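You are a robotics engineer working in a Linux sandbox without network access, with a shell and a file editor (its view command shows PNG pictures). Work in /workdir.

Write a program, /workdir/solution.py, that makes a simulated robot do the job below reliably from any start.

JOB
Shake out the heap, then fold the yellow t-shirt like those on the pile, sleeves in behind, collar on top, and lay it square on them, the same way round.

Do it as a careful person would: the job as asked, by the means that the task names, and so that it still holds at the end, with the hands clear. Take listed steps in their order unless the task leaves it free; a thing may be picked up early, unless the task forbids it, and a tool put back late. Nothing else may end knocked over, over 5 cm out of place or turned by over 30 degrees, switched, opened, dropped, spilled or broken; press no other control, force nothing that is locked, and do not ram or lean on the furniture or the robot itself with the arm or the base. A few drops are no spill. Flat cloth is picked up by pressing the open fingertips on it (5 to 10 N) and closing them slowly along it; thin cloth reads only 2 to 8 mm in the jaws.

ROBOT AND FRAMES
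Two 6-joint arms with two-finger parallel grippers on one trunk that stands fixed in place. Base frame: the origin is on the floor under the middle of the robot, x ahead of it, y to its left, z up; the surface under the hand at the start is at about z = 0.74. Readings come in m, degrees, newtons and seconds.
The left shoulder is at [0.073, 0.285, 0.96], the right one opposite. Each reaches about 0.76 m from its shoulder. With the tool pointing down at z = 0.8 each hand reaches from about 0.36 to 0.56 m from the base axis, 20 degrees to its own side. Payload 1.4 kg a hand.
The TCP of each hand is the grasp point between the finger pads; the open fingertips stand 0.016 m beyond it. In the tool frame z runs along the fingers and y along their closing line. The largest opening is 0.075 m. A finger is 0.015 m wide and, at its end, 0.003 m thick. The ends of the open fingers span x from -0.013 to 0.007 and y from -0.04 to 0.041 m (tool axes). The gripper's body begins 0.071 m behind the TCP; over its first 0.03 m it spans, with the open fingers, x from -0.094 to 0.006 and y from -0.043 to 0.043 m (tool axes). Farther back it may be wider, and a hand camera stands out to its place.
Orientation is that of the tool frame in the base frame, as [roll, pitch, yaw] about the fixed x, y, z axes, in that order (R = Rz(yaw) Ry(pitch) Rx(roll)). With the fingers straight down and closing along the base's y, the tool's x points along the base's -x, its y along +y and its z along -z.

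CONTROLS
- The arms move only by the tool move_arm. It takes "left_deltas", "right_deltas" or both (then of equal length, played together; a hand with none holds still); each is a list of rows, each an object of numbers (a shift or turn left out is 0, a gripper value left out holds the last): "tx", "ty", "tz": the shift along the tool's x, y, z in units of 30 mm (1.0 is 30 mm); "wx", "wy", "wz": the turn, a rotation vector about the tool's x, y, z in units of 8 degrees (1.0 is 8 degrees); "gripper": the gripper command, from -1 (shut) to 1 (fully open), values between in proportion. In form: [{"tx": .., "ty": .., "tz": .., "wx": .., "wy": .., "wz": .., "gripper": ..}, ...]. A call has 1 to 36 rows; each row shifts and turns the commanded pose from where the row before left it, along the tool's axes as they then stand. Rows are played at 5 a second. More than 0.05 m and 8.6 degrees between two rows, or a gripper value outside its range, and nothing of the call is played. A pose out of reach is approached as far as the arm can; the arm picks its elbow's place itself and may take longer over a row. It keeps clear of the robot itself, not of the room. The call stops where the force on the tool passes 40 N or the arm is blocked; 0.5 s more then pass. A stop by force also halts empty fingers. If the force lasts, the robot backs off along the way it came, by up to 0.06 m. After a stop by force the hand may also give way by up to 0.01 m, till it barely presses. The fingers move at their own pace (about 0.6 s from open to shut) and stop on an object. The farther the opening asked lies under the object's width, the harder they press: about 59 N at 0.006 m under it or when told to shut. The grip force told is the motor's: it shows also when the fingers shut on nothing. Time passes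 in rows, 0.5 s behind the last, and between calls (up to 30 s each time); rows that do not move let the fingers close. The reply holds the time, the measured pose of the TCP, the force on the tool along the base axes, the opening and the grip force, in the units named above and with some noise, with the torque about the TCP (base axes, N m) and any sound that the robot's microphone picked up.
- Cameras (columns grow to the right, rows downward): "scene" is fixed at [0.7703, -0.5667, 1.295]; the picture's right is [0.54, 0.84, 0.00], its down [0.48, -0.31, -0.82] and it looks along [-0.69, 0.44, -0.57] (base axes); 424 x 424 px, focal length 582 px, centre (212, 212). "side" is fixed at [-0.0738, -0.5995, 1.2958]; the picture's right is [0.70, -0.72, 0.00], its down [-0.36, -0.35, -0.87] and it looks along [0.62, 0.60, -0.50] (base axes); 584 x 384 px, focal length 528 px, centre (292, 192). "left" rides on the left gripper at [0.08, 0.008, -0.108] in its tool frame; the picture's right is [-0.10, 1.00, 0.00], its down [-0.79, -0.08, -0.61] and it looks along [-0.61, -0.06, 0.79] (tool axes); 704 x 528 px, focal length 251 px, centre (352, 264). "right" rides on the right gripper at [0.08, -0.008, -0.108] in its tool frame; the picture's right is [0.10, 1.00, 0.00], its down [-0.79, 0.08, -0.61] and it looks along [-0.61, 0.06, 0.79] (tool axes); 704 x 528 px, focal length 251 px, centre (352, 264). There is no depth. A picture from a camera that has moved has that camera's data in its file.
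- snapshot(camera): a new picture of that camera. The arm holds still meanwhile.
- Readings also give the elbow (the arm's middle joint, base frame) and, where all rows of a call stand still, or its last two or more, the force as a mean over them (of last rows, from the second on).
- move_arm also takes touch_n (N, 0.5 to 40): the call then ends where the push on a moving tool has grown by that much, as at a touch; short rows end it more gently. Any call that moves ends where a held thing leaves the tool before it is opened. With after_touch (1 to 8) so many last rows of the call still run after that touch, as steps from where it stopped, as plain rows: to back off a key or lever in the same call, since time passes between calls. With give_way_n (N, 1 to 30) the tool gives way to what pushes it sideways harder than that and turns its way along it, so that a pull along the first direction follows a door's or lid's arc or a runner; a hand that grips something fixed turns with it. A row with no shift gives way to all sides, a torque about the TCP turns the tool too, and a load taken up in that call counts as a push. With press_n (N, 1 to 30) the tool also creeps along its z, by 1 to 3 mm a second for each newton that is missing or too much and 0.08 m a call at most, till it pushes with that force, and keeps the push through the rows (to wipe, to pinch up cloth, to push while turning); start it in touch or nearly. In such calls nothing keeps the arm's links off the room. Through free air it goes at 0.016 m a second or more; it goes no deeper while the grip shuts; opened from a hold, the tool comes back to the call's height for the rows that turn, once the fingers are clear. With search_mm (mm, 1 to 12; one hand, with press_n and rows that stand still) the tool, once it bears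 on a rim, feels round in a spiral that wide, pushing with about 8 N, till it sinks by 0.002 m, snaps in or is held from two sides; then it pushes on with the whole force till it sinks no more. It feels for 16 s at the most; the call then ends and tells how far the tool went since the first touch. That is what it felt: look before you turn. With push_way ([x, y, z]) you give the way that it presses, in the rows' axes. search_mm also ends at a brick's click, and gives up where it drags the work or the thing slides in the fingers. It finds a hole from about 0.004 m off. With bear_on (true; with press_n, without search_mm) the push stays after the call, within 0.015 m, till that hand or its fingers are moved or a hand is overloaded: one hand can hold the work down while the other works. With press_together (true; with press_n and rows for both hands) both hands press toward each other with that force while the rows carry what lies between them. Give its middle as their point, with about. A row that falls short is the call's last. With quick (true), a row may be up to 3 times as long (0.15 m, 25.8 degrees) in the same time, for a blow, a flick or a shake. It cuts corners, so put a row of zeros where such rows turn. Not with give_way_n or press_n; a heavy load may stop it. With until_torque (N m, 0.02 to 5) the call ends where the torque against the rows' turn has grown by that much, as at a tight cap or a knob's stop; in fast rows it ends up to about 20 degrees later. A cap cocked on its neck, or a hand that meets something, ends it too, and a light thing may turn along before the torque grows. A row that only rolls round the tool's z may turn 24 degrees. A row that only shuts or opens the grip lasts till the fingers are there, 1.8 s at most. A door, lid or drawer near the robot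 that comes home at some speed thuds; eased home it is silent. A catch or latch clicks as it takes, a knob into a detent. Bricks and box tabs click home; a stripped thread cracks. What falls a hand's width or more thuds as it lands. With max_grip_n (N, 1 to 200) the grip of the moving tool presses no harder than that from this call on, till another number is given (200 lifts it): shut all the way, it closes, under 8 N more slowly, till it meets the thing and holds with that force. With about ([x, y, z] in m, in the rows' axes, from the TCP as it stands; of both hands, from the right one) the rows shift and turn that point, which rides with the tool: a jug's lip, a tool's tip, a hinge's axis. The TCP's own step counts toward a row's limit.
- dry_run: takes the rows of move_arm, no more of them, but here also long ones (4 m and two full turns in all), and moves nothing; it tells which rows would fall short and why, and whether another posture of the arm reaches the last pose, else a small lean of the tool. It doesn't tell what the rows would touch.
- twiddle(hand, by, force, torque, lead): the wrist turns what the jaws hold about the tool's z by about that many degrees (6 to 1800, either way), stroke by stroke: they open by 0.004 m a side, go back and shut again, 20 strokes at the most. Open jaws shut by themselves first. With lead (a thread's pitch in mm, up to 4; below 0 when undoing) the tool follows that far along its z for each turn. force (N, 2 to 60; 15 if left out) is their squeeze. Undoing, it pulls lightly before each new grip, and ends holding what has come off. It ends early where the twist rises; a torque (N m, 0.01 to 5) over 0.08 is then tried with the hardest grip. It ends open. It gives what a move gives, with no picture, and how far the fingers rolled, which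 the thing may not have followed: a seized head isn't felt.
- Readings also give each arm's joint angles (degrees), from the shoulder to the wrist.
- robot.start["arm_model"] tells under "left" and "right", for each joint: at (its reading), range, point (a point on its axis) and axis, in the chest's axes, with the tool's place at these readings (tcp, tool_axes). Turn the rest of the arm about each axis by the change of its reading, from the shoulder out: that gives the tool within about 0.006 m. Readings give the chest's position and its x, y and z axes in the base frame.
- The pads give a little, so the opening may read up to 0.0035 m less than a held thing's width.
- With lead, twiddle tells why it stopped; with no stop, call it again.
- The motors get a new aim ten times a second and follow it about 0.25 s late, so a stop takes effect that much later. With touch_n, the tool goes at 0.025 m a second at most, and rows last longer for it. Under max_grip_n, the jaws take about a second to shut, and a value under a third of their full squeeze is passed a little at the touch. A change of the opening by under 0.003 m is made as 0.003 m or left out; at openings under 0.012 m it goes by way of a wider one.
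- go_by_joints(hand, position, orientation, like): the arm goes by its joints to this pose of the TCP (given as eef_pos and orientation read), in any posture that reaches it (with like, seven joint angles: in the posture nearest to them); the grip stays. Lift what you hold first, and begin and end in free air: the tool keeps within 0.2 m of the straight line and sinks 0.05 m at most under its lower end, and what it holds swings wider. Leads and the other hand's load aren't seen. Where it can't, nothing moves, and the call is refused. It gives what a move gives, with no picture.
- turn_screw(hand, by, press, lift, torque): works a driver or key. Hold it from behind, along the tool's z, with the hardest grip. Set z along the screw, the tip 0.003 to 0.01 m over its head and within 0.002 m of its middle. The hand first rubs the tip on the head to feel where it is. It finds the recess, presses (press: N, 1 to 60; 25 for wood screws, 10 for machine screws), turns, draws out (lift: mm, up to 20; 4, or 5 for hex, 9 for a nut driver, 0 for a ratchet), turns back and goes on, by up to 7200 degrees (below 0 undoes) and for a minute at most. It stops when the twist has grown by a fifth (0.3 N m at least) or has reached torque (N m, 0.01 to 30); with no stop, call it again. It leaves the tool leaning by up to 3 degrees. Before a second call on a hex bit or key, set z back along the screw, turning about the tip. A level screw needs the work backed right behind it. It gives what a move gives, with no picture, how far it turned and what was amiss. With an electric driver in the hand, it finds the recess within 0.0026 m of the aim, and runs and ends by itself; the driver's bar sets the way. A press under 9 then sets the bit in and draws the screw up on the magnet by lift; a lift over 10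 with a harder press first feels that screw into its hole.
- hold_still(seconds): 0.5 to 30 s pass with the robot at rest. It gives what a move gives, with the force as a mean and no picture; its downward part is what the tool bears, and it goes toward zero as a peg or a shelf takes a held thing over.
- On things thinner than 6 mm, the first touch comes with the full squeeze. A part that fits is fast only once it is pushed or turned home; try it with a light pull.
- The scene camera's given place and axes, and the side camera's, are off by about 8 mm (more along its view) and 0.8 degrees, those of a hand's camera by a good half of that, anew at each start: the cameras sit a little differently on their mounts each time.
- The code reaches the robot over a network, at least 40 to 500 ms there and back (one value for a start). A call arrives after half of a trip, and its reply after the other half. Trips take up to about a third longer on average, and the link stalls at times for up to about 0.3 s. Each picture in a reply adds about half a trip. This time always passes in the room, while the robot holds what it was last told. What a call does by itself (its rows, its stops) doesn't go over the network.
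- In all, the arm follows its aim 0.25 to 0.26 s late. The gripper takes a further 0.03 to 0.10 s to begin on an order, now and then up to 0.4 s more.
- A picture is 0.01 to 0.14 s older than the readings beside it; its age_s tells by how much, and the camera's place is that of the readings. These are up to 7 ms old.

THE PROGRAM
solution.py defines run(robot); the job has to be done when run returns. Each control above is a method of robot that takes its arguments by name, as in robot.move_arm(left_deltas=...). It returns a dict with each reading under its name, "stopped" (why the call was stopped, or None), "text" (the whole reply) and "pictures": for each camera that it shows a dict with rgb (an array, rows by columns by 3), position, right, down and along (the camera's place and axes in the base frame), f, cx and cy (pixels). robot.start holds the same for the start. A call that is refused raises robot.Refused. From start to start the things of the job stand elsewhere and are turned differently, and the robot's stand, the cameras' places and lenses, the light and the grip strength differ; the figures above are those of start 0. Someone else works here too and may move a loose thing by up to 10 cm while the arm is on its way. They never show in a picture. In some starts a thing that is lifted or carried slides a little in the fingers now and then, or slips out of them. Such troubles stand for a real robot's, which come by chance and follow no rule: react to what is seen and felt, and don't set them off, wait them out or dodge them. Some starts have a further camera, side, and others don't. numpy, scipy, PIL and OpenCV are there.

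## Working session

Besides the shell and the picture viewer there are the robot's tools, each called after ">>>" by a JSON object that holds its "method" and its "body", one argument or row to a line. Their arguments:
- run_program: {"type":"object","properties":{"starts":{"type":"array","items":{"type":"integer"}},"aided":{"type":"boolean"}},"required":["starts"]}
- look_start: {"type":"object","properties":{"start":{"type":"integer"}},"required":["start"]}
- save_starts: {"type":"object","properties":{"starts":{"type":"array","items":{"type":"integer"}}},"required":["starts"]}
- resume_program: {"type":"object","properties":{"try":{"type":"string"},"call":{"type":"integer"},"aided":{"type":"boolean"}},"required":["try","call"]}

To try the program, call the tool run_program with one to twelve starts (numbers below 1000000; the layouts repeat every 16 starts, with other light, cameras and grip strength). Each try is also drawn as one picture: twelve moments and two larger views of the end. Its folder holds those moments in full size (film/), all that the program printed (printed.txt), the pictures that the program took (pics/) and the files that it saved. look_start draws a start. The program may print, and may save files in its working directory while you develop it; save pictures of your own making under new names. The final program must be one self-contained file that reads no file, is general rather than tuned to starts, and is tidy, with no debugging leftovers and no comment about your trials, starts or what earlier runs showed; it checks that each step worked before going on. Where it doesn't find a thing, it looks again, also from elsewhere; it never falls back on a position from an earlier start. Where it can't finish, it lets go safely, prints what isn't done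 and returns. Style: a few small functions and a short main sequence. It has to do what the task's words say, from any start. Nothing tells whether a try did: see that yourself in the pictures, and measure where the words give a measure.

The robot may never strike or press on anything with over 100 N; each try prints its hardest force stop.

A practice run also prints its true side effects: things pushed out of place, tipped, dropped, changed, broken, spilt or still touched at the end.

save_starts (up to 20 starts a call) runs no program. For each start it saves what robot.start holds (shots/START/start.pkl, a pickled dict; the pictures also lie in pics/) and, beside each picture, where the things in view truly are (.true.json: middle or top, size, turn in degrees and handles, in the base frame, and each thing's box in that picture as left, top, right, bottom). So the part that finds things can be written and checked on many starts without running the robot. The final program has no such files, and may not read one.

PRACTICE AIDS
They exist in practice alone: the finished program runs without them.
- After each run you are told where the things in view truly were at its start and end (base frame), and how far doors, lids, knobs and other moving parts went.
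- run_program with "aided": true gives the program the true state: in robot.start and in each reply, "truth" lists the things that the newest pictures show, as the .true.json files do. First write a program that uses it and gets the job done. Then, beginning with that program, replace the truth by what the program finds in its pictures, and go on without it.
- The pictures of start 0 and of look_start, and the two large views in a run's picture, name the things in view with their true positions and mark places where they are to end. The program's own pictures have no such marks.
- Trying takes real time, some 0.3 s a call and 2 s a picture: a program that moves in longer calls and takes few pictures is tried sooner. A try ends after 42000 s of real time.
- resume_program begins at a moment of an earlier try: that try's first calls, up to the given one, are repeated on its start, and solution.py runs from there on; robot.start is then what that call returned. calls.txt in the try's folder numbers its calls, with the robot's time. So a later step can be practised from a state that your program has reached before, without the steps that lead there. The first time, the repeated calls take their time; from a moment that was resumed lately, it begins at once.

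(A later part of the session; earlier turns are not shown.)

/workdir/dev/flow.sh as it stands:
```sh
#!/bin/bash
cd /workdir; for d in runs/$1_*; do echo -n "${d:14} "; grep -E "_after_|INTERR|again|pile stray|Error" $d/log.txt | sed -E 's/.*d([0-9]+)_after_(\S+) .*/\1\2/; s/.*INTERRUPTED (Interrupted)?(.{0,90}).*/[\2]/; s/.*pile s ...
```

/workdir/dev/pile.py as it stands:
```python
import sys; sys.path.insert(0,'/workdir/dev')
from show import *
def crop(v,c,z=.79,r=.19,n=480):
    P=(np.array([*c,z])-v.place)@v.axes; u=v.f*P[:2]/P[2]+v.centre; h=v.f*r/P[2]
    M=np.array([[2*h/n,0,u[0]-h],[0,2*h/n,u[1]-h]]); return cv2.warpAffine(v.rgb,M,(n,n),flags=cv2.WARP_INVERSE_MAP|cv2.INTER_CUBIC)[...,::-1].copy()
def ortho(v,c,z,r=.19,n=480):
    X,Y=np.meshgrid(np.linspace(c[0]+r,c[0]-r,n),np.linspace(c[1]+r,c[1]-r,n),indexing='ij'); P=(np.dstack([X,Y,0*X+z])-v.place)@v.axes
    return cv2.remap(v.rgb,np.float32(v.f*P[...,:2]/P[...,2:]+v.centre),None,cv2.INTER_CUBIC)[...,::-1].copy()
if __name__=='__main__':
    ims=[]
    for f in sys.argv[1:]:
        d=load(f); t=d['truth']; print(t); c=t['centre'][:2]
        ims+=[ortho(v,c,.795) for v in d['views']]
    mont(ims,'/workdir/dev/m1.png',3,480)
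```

>>> {"method": "run_program", "body": {
  "starts": [52,53,54,55,56,57,58,59,60,61,62,63],
  "aided": true
}}

```text
start 52: the program ran to its end; ended at 352 s after 131 calls; force stops 0; side effects: none; picture: runs/046_start52/film.png
truly, at the start (base frame, m): yellow t-shirt middle [0.362, -0.358, 0.774], its own corners (two of the hem, then the upper outer ends) [[0.318, -0.351, 0.741], [0.368, -0.331, 0.742], [0.478, -0.349, 0.741], [0.322, -0.416, 0.741]], the middle of its top edge [0.392, -0.359, 0.796], 18% lying open; folded pink t-shirt middle [0.341, 0.036, 0.771], turned -106.0 degrees; folded blue t-shirt middle [0.351, 0.037, 0.75], turned -109.0 degrees
truly, at the end (base frame, m): yellow t-shirt middle [0.326, 0.043, 0.797], its own corners (two of the hem, then the upper outer ends) [[0.443, 0.093, 0.792], [0.38, -0.018, 0.792], [0.365, 0.015, 0.788], [0.383, 0.031, 0.801]], the middle of its top edge [0.438, 0.007, 0.783], 29% lying open; folded pink t-shirt middle [0.341, 0.036, 0.771], turned -106.0 degrees; folded blue t-shirt middle [0.351, 0.037, 0.75], turned -109.0 degrees
True

start 53: the program ran to its end; ended at 806 s after 343 calls; force stops 0; side effects: none; picture: runs/046_start53/film.png
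truly, at the start (base frame, m): yellow t-shirt middle [0.312, -0.308, 0.774], its own corners (two of the hem, then the upper outer ends) [[0.268, -0.301, 0.741], [0.318, -0.281, 0.742], [0.428, -0.299, 0.741], [0.272, -0.366, 0.741]], the middle of its top edge [0.342, -0.309, 0.796], 18% lying open; folded pink t-shirt middle [0.381, 0.074, 0.771], turned -94.0 degrees; folded blue t-shirt middle [0.391, 0.073, 0.75], turned -96.0 degrees; mini blender base middle [0.539, -0.553, 0.782], turned -90.0 degrees
truly, at the end (base frame, m): yellow t-shirt middle [0.366, 0.082, 0.799], its own corners (two of the hem, then the upper outer ends) [[0.452, 0.096, 0.803], [0.471, 0.052, 0.787], [0.399, 0.1, 0.797], [0.404, 0.048, 0.802]], the middle of its top edge [0.473, 0.069, 0.796], 24% lying open; folded pink t-shirt middle [0.381, 0.074, 0.771], turned -94.0 degrees; folded blue t-shirt middle [0.391, 0.073, 0.75], turned -96.0 degrees
True

start 54: the program ran to its end; ended at 301 s after 130 calls; force stops 0; side effects: none; picture: runs/046_start54/film.png
truly, at the start (base frame, m): yellow t-shirt middle [0.366, -0.305, 0.772], its own corners (two of the hem, then the upper outer ends) [[0.37, -0.384, 0.741], [0.362, -0.312, 0.741], [0.464, -0.256, 0.741], [0.289, -0.36, 0.741]], the middle of its top edge [0.388, -0.221, 0.745], 21% lying open; folded pink t-shirt middle [0.34, 0.098, 0.771], turned -97.0 degrees; folded blue t-shirt middle [0.35, 0.094, 0.75], turned -100.0 degrees; mini blender base middle [0.589, -0.553, 0.782], turned -90.0 degrees
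truly, at the end (base frame, m): yellow t-shirt middle [0.33, 0.097, 0.797], its own corners (two of the hem, then the upper outer ends) [[0.435, 0.141, 0.79], [0.413, 0.05, 0.795], [0.395, 0.112, 0.792], [0.375, 0.05, 0.809]], the middle of its top edge [0.442, 0.089, 0.784], 27% lying open; folded pink t-shirt middle [0.34, 0.098, 0.771], turned -97.0 degrees; folded blue t-shirt middle [0.35, 0.094, 0.75], turned -100.0 degrees
True

start 55: the program ran to its end; ended at 346 s after 144 calls; force stops 0; side effects: none; picture: runs/046_start55/film.png
truly, at the start (base frame, m): yellow t-shirt middle [0.334, -0.311, 0.772], its own corners (two of the hem, then the upper outer ends) [[0.33, -0.232, 0.741], [0.338, -0.304, 0.741], [0.236, -0.36, 0.741], [0.411, -0.256, 0.741]], the middle of its top edge [0.312, -0.395, 0.745], 20% lying open; folded pink t-shirt middle [0.296, 0.096, 0.771], turned -79.0 degrees; folded blue t-shirt middle [0.306, 0.108, 0.75], turned -81.0 degrees; mini blender base middle [0.539, -0.553, 0.782], turned -90.0 degrees; hair towel middle [0.502, -0.761, 0.761], its own corners [[0.578, -0.685, 0.743], [0.51, -0.742, 0.743], [0.363, -0.707, 0.778], [0.466, -0.884, 0.746]], 28% lying open; leaflet middle [0.724, -0.518, 0.873], turned -90.0 degrees
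truly, at the end (base frame, m): yellow t-shirt middle [0.283, 0.098, 0.797], its own corners (two of the hem, then the upper outer ends) [[0.359, 0.155, 0.788], [0.383, 0.09, 0.789], [0.317, 0.11, 0.788], [0.329, 0.068, 0.808]], the middle of its top edge [0.397, 0.11, 0.785], 26% lying open; folded pink t-shirt middle [0.295, 0.098, 0.771], turned -80.0 degrees; folded blue t-shirt middle [0.306, 0.108, 0.75], turned -81.0 degrees
True

start 56: the program ran to its end; ended at 712 s after 294 calls; force stops 0; side effects: none; picture: runs/046_start56/film.png
truly, at the start (base frame, m): yellow t-shirt middle [0.338, -0.308, 0.774], its own corners (two of the hem, then the upper outer ends) [[0.382, -0.315, 0.741], [0.332, -0.335, 0.742], [0.222, -0.317, 0.741], [0.378, -0.25, 0.741]], the middle of its top edge [0.308, -0.307, 0.796], 18% lying open; folded pink t-shirt middle [0.312, 0.086, 0.771], turned -96.0 degrees; folded blue t-shirt middle [0.322, 0.083, 0.75], turned -99.0 degrees; mini blender base middle [0.539, -0.553, 0.782], turned -90.0 degrees
truly, at the end (base frame, m): yellow t-shirt middle [0.304, 0.095, 0.797], its own corners (two of the hem, then the upper outer ends) [[0.408, 0.114, 0.789], [0.381, 0.036, 0.807], [0.348, 0.129, 0.79], [0.348, 0.053, 0.798]], the middle of its top edge [0.407, 0.082, 0.793], 24% lying open; folded pink t-shirt middle [0.312, 0.088, 0.771], turned -98.0 degrees; folded blue t-shirt middle [0.322, 0.083, 0.75], turned -99.0 degrees
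True

start 57: the program ran to its end; ended at 587 s after 288 calls; force stops 0; side effects: none; picture: runs/046_start57/film.png
truly, at the start (base frame, m): yellow t-shirt middle [0.334, -0.211, 0.772], its own corners (two of the hem, then the upper outer ends) [[0.33, -0.132, 0.741], [0.338, -0.204, 0.741], [0.236, -0.26, 0.741], [0.411, -0.156, 0.741]], the middle of its top edge [0.312, -0.295, 0.745], 20% lying open; folded pink t-shirt middle [0.382, 0.174, 0.771], turned -65.0 degrees; folded blue t-shirt middle [0.389, 0.181, 0.75], turned -68.0 degrees; mini blender base middle [0.539, -0.453, 0.782], turned -90.0 degrees; hair towel middle [0.502, -0.661, 0.761], its own corners [[0.578, -0.585, 0.743], [0.51, -0.642, 0.743], [0.364, -0.607, 0.778], [0.466, -0.784, 0.746]], 28% lying open; leaflet middle [0.724, -0.418, 0.873], turned -90.0 degrees
truly, at the end (base frame, m): yellow t-shirt middle [0.295, -0.177, 0.757], its own corners (two of the hem, then the upper outer ends) [[0.249, -0.376, 0.766], [0.326, -0.336, 0.743], [0.334, -0.105, 0.741], [0.37, -0.103, 0.768]], the middle of its top edge [0.269, 0.017, 0.742], 33% lying open; folded pink t-shirt middle [0.382, 0.174, 0.771], turned -65.0 degrees; folded blue t-shirt middle [0.389, 0.181, 0.75], turned -68.0 degrees; mini blender base middle [0.539, -0.453, 0.782], turned -90.0 degrees
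False

start 58: the program ran to its end; ended at 564 s after 248 calls; force stops 0; side effects: none; picture: runs/046_start58/film.png
truly, at the start (base frame, m): yellow t-shirt middle [0.388, -0.258, 0.774], its own corners (two of the hem, then the upper outer ends) [[0.432, -0.265, 0.741], [0.382, -0.285, 0.742], [0.272, -0.267, 0.741], [0.428, -0.2, 0.741]], the middle of its top edge [0.358, -0.257, 0.796], 18% lying open; folded pink t-shirt middle [0.364, 0.12, 0.771], turned -58.0 degrees; folded blue t-shirt middle [0.37, 0.125, 0.75], turned -60.0 degrees; mini blender base middle [0.589, -0.503, 0.782], turned -90.0 degrees
truly, at the end (base frame, m): yellow t-shirt middle [0.493, -0.184, 0.746], its own corners (two of the hem, then the upper outer ends) [[0.238, -0.107, 0.742], [0.337, -0.375, 0.742], [0.631, -0.348, 0.745], [0.551, 0.021, 0.741]], the middle of its top edge [0.652, -0.129, 0.742], 86% lying open; folded pink t-shirt middle [0.364, 0.12, 0.771], turned -58.0 degrees; folded blue t-shirt middle [0.37, 0.125, 0.75], turned -60.0 degrees
False

start 59: the program ran to its end; ended at 541 s after 248 calls; force stops 0; side effects: none; picture: runs/046_start59/film.png
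truly, at the start (base frame, m): yellow t-shirt middle [0.366, -0.305, 0.772], its own corners (two of the hem, then the upper outer ends) [[0.37, -0.384, 0.741], [0.362, -0.312, 0.741], [0.464, -0.256, 0.741], [0.289, -0.36, 0.741]], the middle of its top edge [0.388, -0.221, 0.745], 21% lying open; folded pink t-shirt middle [0.358, 0.084, 0.771], turned -99.0 degrees; folded blue t-shirt middle [0.367, 0.081, 0.75], turned -102.0 degrees; mini blender base middle [0.589, -0.553, 0.782], turned -90.0 degrees
truly, at the end (base frame, m): yellow t-shirt middle [0.355, -0.271, 0.749], its own corners (two of the hem, then the upper outer ends) [[0.48, -0.063, 0.742], [0.547, -0.358, 0.746], [0.383, -0.501, 0.741], [0.228, -0.06, 0.748]], the middle of its top edge [0.351, -0.282, 0.746], 64% lying open; folded pink t-shirt middle [0.358, 0.084, 0.771], turned -99.0 degrees; folded blue t-shirt middle [0.367, 0.081, 0.75], turned -102.0 degrees
False

start 60: the program ran to its end; ended at 409 s after 169 calls; force stops 0; side effects: none; picture: runs/046_start60/film.png
truly, at the start (base frame, m): yellow t-shirt middle [0.334, -0.311, 0.772], its own corners (two of the hem, then the upper outer ends) [[0.33, -0.232, 0.741], [0.338, -0.304, 0.741], [0.236, -0.36, 0.741], [0.411, -0.256, 0.741]], the middle of its top edge [0.312, -0.395, 0.745], 20% lying open; folded pink t-shirt middle [0.32, 0.077, 0.771], turned -108.0 degrees; folded blue t-shirt middle [0.329, 0.079, 0.75], turned -111.0 degrees; mini blender base middle [0.539, -0.553, 0.782], turned -90.0 degrees
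truly, at the end (base frame, m): yellow t-shirt middle [0.309, 0.083, 0.796], its own corners (two of the hem, then the upper outer ends) [[0.415, 0.104, 0.787], [0.378, 0.039, 0.812], [0.355, 0.099, 0.793], [0.359, 0.043, 0.809]], the middle of its top edge [0.406, 0.038, 0.785], 27% lying open; folded pink t-shirt middle [0.32, 0.078, 0.771], turned -108.0 degrees; folded blue t-shirt middle [0.329, 0.08, 0.75], turned -111.0 degrees
True

start 61: the program ran to its end; ended at 523 s after 243 calls; force stops 0; side effects: none; picture: runs/046_start61/film.png
truly, at the start (base frame, m): yellow t-shirt middle [0.312, -0.208, 0.774], its own corners (two of the hem, then the upper outer ends) [[0.268, -0.201, 0.741], [0.318, -0.181, 0.742], [0.428, -0.198, 0.741], [0.272, -0.266, 0.741]], the middle of its top edge [0.342, -0.208, 0.796], 18% lying open; folded pink t-shirt middle [0.361, 0.183, 0.771], turned -85.0 degrees; folded blue t-shirt middle [0.373, 0.191, 0.75], turned -88.0 degrees; mini blender base middle [0.539, -0.453, 0.782], turned -90.0 degrees
truly, at the end (base frame, m): yellow t-shirt middle [0.309, -0.192, 0.752], its own corners (two of the hem, then the upper outer ends) [[0.36, -0.118, 0.746], [0.247, 0.05, 0.742], [0.456, -0.081, 0.742], [0.34, -0.423, 0.747]], the middle of its top edge [0.377, -0.326, 0.742], 47% lying open; folded pink t-shirt middle [0.361, 0.183, 0.771], turned -85.0 degrees; folded blue t-shirt middle [0.373, 0.191, 0.75], turned -88.0 degrees; mini blender base middle [0.539, -0.453, 0.782], turned -90.0 degrees
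False

start 62: the program ran to its end; ended at 696 s after 320 calls; force stops 0; side effects: none; picture: runs/046_start62/film.png
truly, at the start (base frame, m): yellow t-shirt middle [0.366, -0.355, 0.772], its own corners (two of the hem, then the upper outer ends) [[0.37, -0.434, 0.741], [0.362, -0.362, 0.741], [0.464, -0.306, 0.741], [0.289, -0.41, 0.741]], the middle of its top edge [0.388, -0.271, 0.745], 21% lying open; folded pink t-shirt middle [0.361, 0.026, 0.771], turned -105.0 degrees; folded blue t-shirt middle [0.371, 0.026, 0.75], turned -108.0 degrees
truly, at the end (base frame, m): yellow t-shirt middle [0.385, -0.347, 0.748], its own corners (two of the hem, then the upper outer ends) [[0.18, -0.158, 0.756], [0.401, -0.286, 0.742], [0.485, -0.579, 0.761], [0.471, -0.151, 0.742]], the middle of its top edge [0.542, -0.403, 0.742], 57% lying open; folded pink t-shirt middle [0.361, 0.026, 0.771], turned -105.0 degrees; folded blue t-shirt middle [0.371, 0.026, 0.75], turned -108.0 degrees
False

start 63: the program ran to its end; ended at 586 s after 230 calls; force stops 0; side effects: none; picture: runs/046_start63/film.png
truly, at the start (base frame, m): yellow t-shirt middle [0.312, -0.308, 0.774], its own corners (two of the hem, then the upper outer ends) [[0.268, -0.301, 0.741], [0.318, -0.281, 0.742], [0.428, -0.299, 0.741], [0.272, -0.366, 0.741]], the middle of its top edge [0.342, -0.309, 0.796], 18% lying open; folded pink t-shirt middle [0.328, 0.091, 0.771], turned -103.0 degrees; folded blue t-shirt middle [0.338, 0.09, 0.75], turned -106.0 degrees; mini blender base middle [0.539, -0.553, 0.782], turned -90.0 degrees
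truly, at the end (base frame, m): yellow t-shirt middle [0.35, -0.248, 0.748], its own corners (two of the hem, then the upper outer ends) [[0.526, -0.331, 0.742], [0.376, -0.507, 0.742], [0.482, -0.235, 0.743], [0.338, -0.06, 0.741]], the middle of its top edge [0.273, -0.087, 0.763], 53% lying open; folded pink t-shirt middle [0.328, 0.091, 0.771], turned -103.0 degrees; folded blue t-shirt middle [0.338, 0.09, 0.75], turned -106.0 degrees; leaflet middle [0.724, -0.038, 0.873], turned -90.0 degrees
False
```

```bash
cd /workdir; dev/flow.sh 046; python3 dev/neat.py 046; cat dev/neat.py | head -40
```

```text
52 01None 03shake 04sleeves 05flat 06sides 07pile (0.018)  351.9  3999 
53 01None [Empty()] 02shake! 09shake 11shake 17shake 18sleeves 19flat 20flat 21sides 22pile (0.015)  805.9  7837 
54 01None 03shake 04sleeves 05flat 06sides 07pile (0.013)  300.5  3397 
55 01None 04shake 05sleeves 06flat 07sides 08pile (0.007)  345.4  3833 
56 01None 08shake 13shake 15shake 16sleeves 17flat 18sides 19pile (0.012)  711.9  7658 
57 01None 05shake 12shake 19shake  586.7  6891 
58 01None 07shake 10shake 11sleeves 12flat 13flat 14flat 15sleeves  563.8  6339 
59 01None 07shake 10shake 13shake 15shake  540.4  6191 
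60 01None 06shake 07sleeves 08flat 09sides 10pile (0.012)  408.4  4905 
61 01None 05shake 07shake + 13shake 16shake  523.3  6107 
62 01None 04shake 05sleeves 06flat 07flat 14shake 19shake  696.0  7521 
63 01None 03shake 04sleeves 05flat 06sides 09shake 12shake 14shake  585.5  6076 
52/07 far 107 near 116 left 108 right 97  L 224 W 206 fill 0.88 out 7 stray 22 neck 84 (-7,-2) pink 0 {'top_z': 0.821, 'lies_open': 0.29}
53/22 far 116 near 112 left 99 right 82  L 228 W 181 fill 0.82 out 10 stray 13 neck 95 (-30,-2) pink 10 {'top_z': 0.825, 'lies_open': 0.24}
54/07 far 115 near 118 left 97 right 104  L 234 W 202 fill 0.82 out 7 stray 17 neck 92 (-16,3) pink 0 {'top_z': 0.818, 'lies_open': 0.27}
55/08 far 118 near 113 left 97 right 88  L 231 W 185 fill 0.87 out 14 stray 11 neck 84 (-16,0) pink 0 {'top_z': 0.824, 'lies_open': 0.26}
56/19 far 107 near 107 left 98 right 89  L 214 W 188 fill 0.88 out 8 stray 12 neck 61 (-28,3) pink 0 {'top_z': 0.826, 'lies_open': 0.24}
60/10 far 107 near 113 left 104 right 96  L 220 W 200 fill 0.85 out 10 stray 17 neck 76 (-18,-2) pink 0 {'top_z': 0.822, 'lies_open': 0.27}
from lib import *
for name,sc,D in states('pile'):
    c=on_pile(sc); t=D['truth']
    if c is None: print(name,'not on pile'); continue
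    o=sc.pile.own(outline(c)[0])+HALF_LENGTH/2; dk,ce=neckline(sc.at_height(PILE_TOP+.025),sc.pile); ce=sc.pile.own(ce)
    body=cv2.morphologyEx(np.uint8(c),cv2.MORPH_OPEN,disc(.06))>0; out=distance_to(body)[c].max()
    unc=area(pink(sc.at_height(PILE_TOP-.007))&(sc.to_pile<.15))
    print(name,'far %d near %d left %d right %d  L %d W %d fill %.2f out %d stray %d neck %d (%d,%d) pink %d'%(*(1e3*np.array([o.real.max(),-o.real.min(),o.imag.max(),-o.imag.min(),np.ptp(o.real),np.ptp(o.imag)])),area(c)/np.ptp(o.real)/np.ptp(o.imag),out*1e3,1e3*stray(outline(c),sc.pile,FOLDED),dk*1e3,ce.real*1e3,ce.imag*1e3,unc*1e4),t and {k:t[k] for k in t if k in('size','yaw','top_z','lies_open')})
```

```bash
cd /workdir && cat dev/seq.py; python3 dev/seq.py 046 -k=pile -c=5 -w=380
```

```text
"""seq.py RUN [-k=kinds] : all states after steps -> dev/m1.png"""
import sys; sys.path.insert(0,'/workdir/dev')
from pile import *
import re,os
ims=[];labs=[]; COL=[(255,0,0),(255,200,0),(0,0,255),(255,0,255)]
opt=dict(a[1:].split('=') for a in sys.argv[1:] if a[0]=='-'); kinds=opt.get('k','shake|sleeves')
for d in sum((sorted(glob.glob('/workdir/runs/%s*'%d)) for d in sys.argv[1:] if d[0]!='-'),[]):
    k=re.search(r'start(\d+)',d).group(1); txt=open(d+'/log.txt').read(); ms=list(re.finditer(r'(d\d+_after_(\S+)) ',txt))
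    for m,n in zip(ms,ms[1:]+[None]):
        if not re.fullmatch(kinds,m.group(2)): continue
        D=load(d+'/'+m.group(1)+'.pkl'); t=D['truth']; im=mosaic([table_map(v) for v in D['views']])[...,::-1].copy(); seg=txt[m.end():n and n.start()]
        if t:
            for p,c in zip(t['own_corners'],COL): q=(complex(*p[:2])-MAP_CORNER)/CELL; cv2.circle(im,(int(q.imag),int(q.real)),3,c,-1)
        nk=re.search(r'neckline \[(.*?)\]',seg); sh=re.search(r'near (\S+) \S+ far (\S+) \S+ top (\S+)',seg)
        ims.append(im[60:370,80:500][::-1,::-1].copy()); labs.append('%s %s%s>%s'%(k,m.group(1)[1:3],m.group(2)[:2],n and n.group(2)[:2])+(' n%d'%(1e3*np.mean(list(map(float,nk.group(1).split())))) if nk else '')+(' '+'/'.join(x[2:] for x in sh.groups()) if sh else ''))
mont(ims,'/workdir/dev/m1.png',min(len(ims),int(opt.get('c',7))),int(opt.get('w',275)),labs)
```

View /workdir/dev/m1.png

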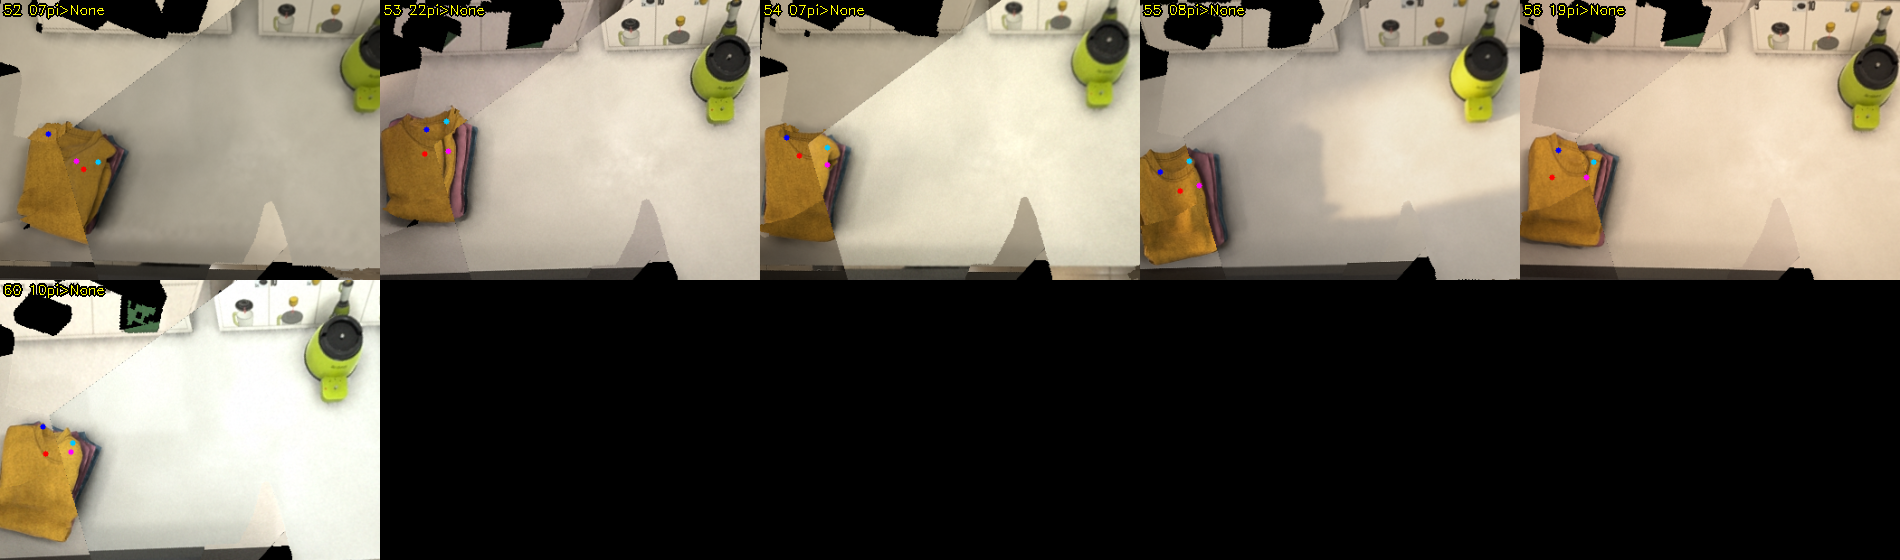

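View /workdir/runs/046_start55/film.png

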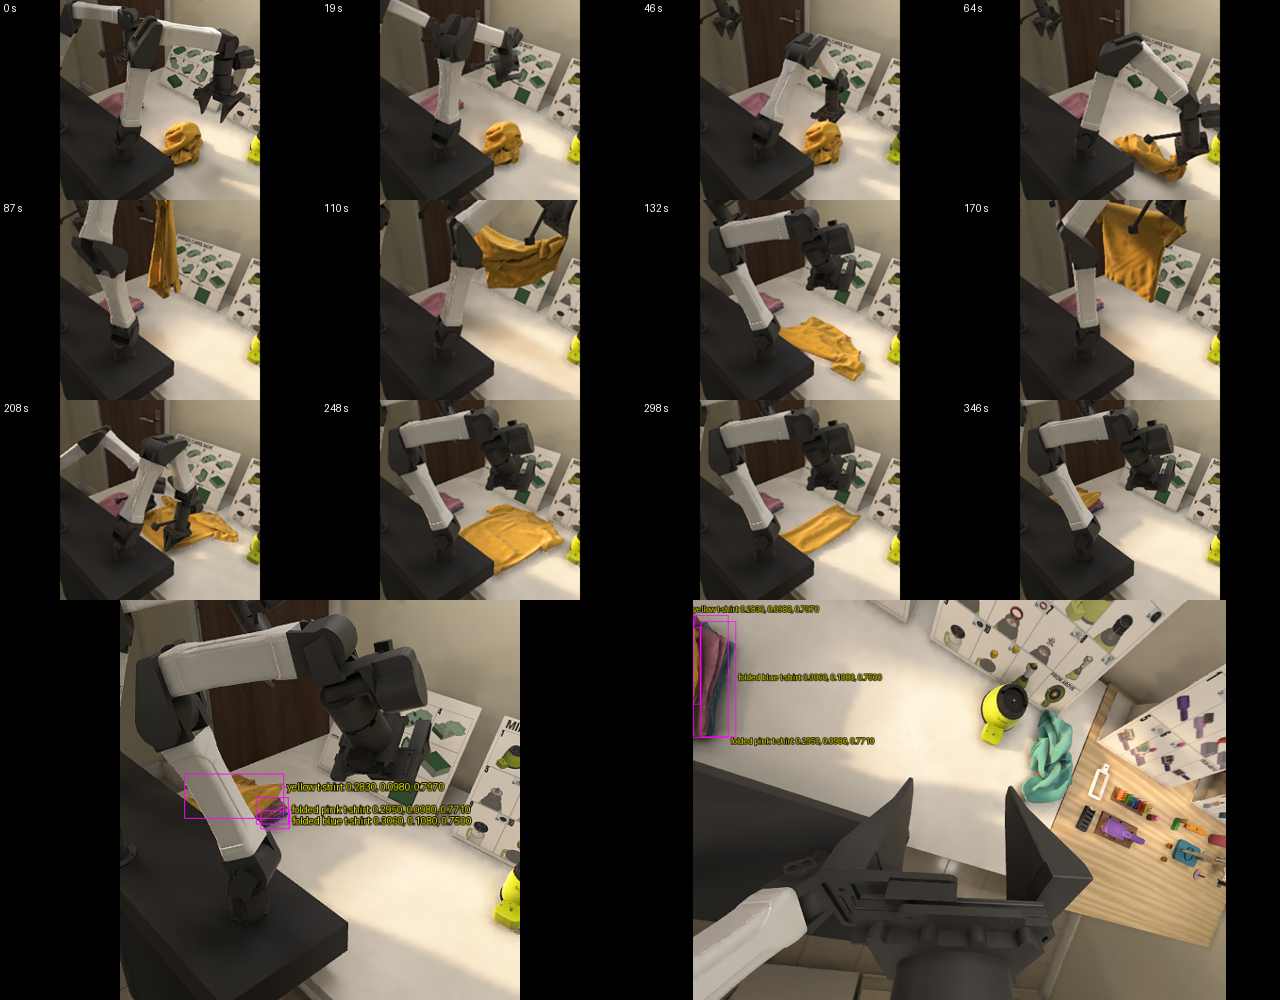

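```bash
cd /workdir && python3 dev/tri.py 046 -k=pile -q=1 -c=6 -w=320 && cp dev/m1.png dev/m2.png && python3 dev/seq.py 046 -k=shake -c=7 -w=275
```

```text
046 52 d07 pile 4.3/6.4 W207 fill0.88 low784 top 0.821 mid (-16,3) neck (101,-1) [(-104,-88),(83,-95),(73,109),(-104,96)] fit (108,1) 0
046 53 d22 pile 6.9/7.3 W181 fill0.82 low787 top 0.825 mid (-16,7) neck (92,1) [(-96,83),(-111,-71),(81,-79),(62,103)] fit (92,19) 3
046 54 d07 pile 6.6/6.6 W203 fill0.83 low790 top 0.818 mid (-10,-2) neck (102,3) [(-104,-81),(90,-94),(84,99),(-98,78)] fit (107,-6) -1
046 55 d08 pile 6.8/6.7 W186 fill0.86 low788 top 0.824 mid (-12,4) neck (102,-6) [(-104,81),(-96,-87),(118,-54),(93,92)] fit (108,11) 2
046 56 d19 pile 6.5/6.5 W190 fill0.87 low786 top 0.826 mid (-9,8) neck (95,6) [(-102,-62),(83,-89),(89,92),(-91,95)] fit (113,-6) -1
046 60 d10 pile 6.7/7.0 W201 fill0.85 low787 top 0.822 mid (-12,2) neck (94,-11) [(-109,-79),(91,-82),(76,106),(-105,85)] fit (83,14) 2
```

View /workdir/dev/m2.png

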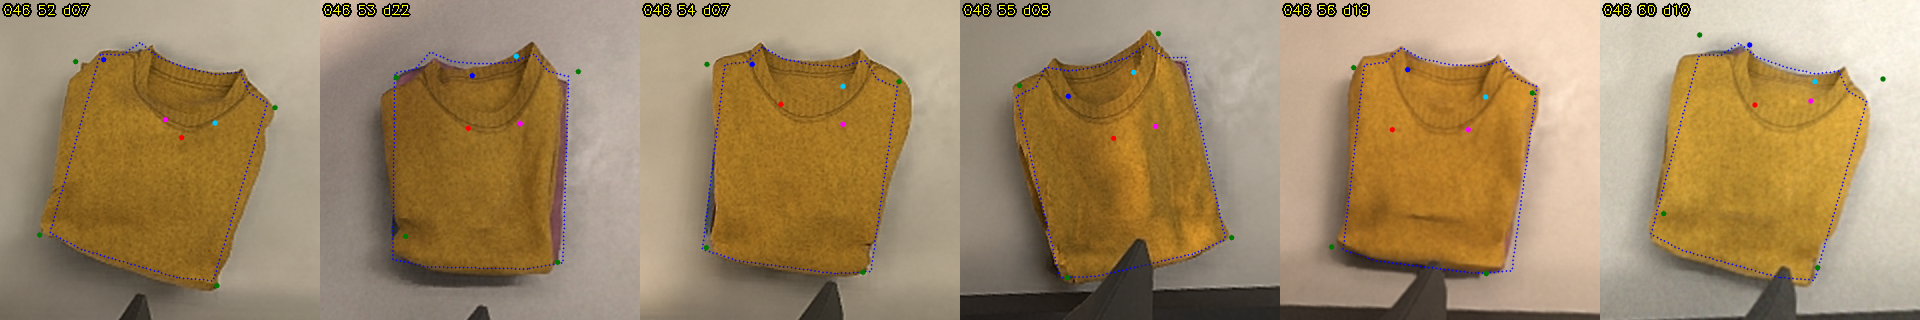

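View /workdir/dev/m1.png

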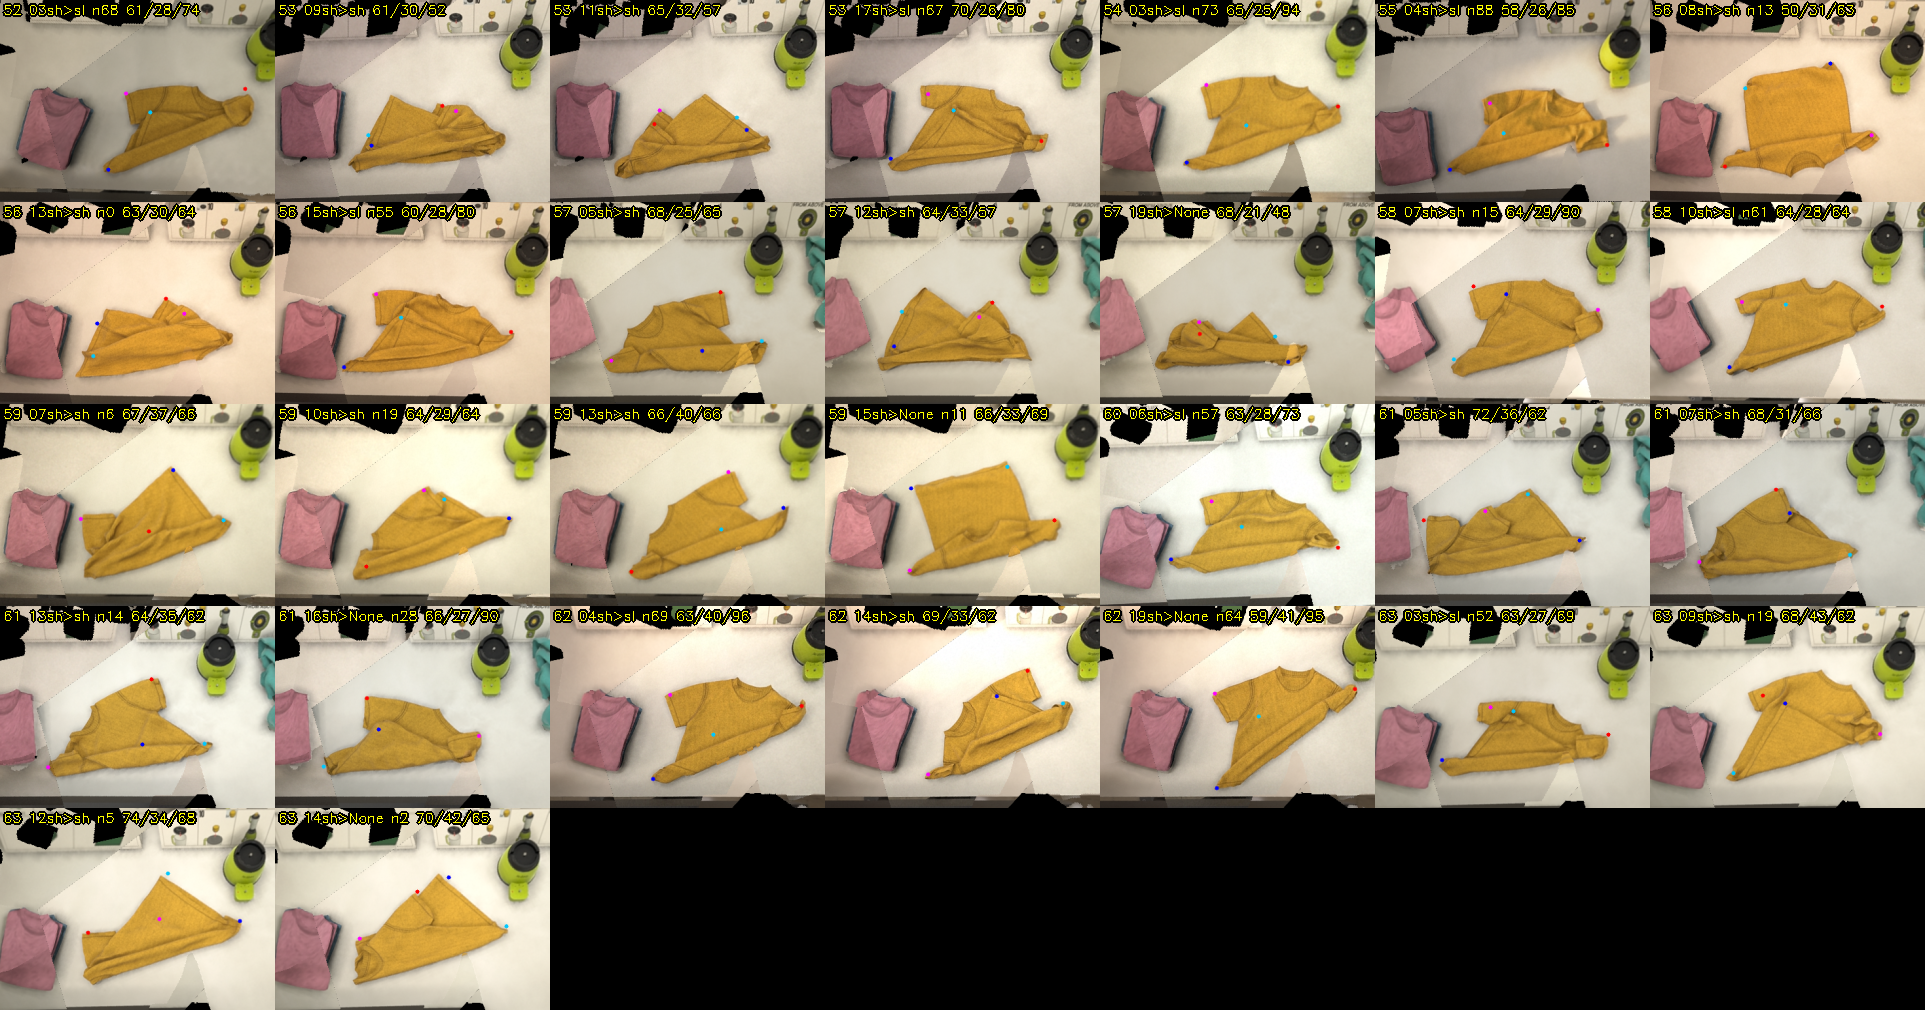

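```bash
cd /workdir && python3 dev/seq.py 046 '-k=sleeves|flat|sides' -c=7 -w=275; for k in 58 62 63; do echo == $k; grep -E "_after_|area|own \(|length|stretch" runs/046_start$k/log.txt | cut -c1-130 | grep -v "^.*stretch.* [-0-2]\.[0-9]$" | awk '/_after_/{print $1,$3; next} {$1="";$2="";print}' | tr '\n' ';' | sed 's/;\([0-9]\)/\n\1/g' | cut -c1-260; echo; done
```

```text
== 58
30.7 d01_after_None;  length 0.442;  length 0.36;  length 0.41;  length 0.52;  stretch 0.455 0.439 3.3;  length 0.566;  stretch 0.405 0.398 -1.0;  stretch 0.53 0.501 4.3
212.5 d07_after_shake;  area 0.078 whole 0.55 -22 near 0.64 17 far 0.29 -56 top 0.90 -21 stray 0.144;  length 0.542;  stretch 0.43 0.424 -0.3;  stretch 0.48 0.459 3.0;  length 0.536;  stretch 0.53 0.492 3.3
320.2 d10_after_shake;  area 0.075 whole 0.40 -23 near 0.64 21 far 0.28 -59 top 0.64 -12 stray 0.111;  stretch 0.419 0.395 3.6
367.4 d11_after_sleeves;  area 0.106 whole 0.51 0 near 0.89 -3 far 0.36 -7 top 0.58 -11 stray 0.207;  stretch 0.213 0.205 -0.1;  stretch 0.243 0.221 3.4
413.9 d12_after_flat;  area 0.119 whole 0.71 8 near 0.68 -2 far 0.40 -9 top 0.70 -14 stray 0.177;  own (-0.014-0.034j);  stretch 0.252 0.216 4.1
464.9 d13_after_flat;  area 0.121 whole 0.75 -3 near 0.61 0 far 0.44 -4 top 0.64 -12 stray 0.187;  own (-0.013-0.009j);  stretch 0.255 0.224 3.4
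514.3 d14_after_flat;  area 0.119 whole 0.76 4 near 0.68 -69 far 0.38 13 top 0.64 -12 stray 0.198;  own (-0.209+0.223j);  stretch 0.393 0.357 3.5
563.8 d15_after_sleeves;  area 0.123 whole 0.87 18 near 0.90 15 far 0.38 17 top 0.72 1 stray 0.199;  own (-0.032+0.015j);

== 62
31.9 d01_after_None;  length 0.536;  stretch 0.48 0.469 3.2;  length 0.54;  stretch 0.405 0.402 -0.8;  stretch 0.43 0.425 -1.5;  stretch 0.53 0.506 3.5
137.5 d04_after_shake;  area 0.077 whole 0.55 -16 near 0.63 26 far 0.40 -63 top 0.96 -16 stray 0.090;  stretch 0.443 0.412 3.8
189.1 d05_after_sleeves;  area 0.095 whole 0.53 0 near 0.75 11 far 0.35 2 top 0.64 -9 stray 0.196;  stretch 0.3 0.272 3.4
237.5 d06_after_flat;  area 0.122 whole 0.72 -3 near 0.82 1 far 0.43 4 top 0.74 -4 stray 0.186;  own (0.001-0.03j);  stretch 0.232 0.222 -0.1;  stretch 0.262 0.24 3.6
286.3 d07_after_flat;  area 0.109 whole 0.56 9 near 0.62 -2 far 0.39 -3 top 0.68 -15 stray 0.185;  length 0.5;  stretch 0.405 0.395 -0.1;  stretch 0.48 0.458 3.4;  length 0.518;  stretch 0.405 0.398 -1.0;  stretch 0.455 0.44 -0.0;  stretch 0.505 0.468 3.7;  le
519.1 d14_after_shake;  area 0.067 whole 0.51 58 near 0.69 24 far 0.33 -52 top 0.62 19 stray 0.091;  length 0.52;  stretch 0.53 0.483 6.2;  length 0.538;  stretch 0.505 0.479 5.0;  length 0.534;  length 0.564;  stretch 0.43 0.424 -0.6;  stretch 0.455 0.449 -1.
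696.0 d19_after_shake;  area 0.079 whole 0.60 -7 near 0.59 37 far 0.41 -52 top 0.95 -6 stray 0.099;

== 63
39.1 d01_after_None;  length 0.536;  stretch 0.43 0.426 -0.8;  stretch 0.555 0.516 4.3
121.1 d03_after_shake;  area 0.065 whole 0.48 -38 near 0.63 6 far 0.27 50 top 0.69 -34 stray 0.189;  stretch 0.436 0.403 3.1
169.6 d04_after_sleeves;  area 0.090 whole 0.49 -8 near 0.95 0 far 0.33 -4 top 0.63 -19 stray 0.187;  stretch 0.302 0.28 3.9
221.8 d05_after_flat;  area 0.126 whole 0.81 -6 near 0.86 -2 far 0.48 -2 top 0.67 -8 stray 0.175;  own (0.001-0.012j)
282.2 d06_after_sides;  area 0.062 whole 0.41 0 near 0.50 1 far 0.67 3 top 0.42 -31 stray 0.031;  length 0.438;  length 0.484;  stretch 0.405 0.398 -0.8;  stretch 0.53 0.501 4.4
396.2 d09_after_shake;  area 0.085 whole 0.68 -26 near 0.68 17 far 0.43 -70 top 0.62 -9 stray 0.088;  length 0.452;  length 0.52;  stretch 0.405 0.398 -0.6;  stretch 0.53 0.487 3.7
509.2 d12_after_shake;  area 0.070 whole 0.36 -21 near 0.74 18 far 0.34 57 top 0.68 -60 stray 0.215;  length 0.536;  stretch 0.43 0.424 -0.2;  stretch 0.53 0.496 3.2
585.5 d14_after_shake;  area 0.073 whole 0.46 -51 near 0.70 16 far 0.42 -50 top 0.65 -68 stray 0.102;
```

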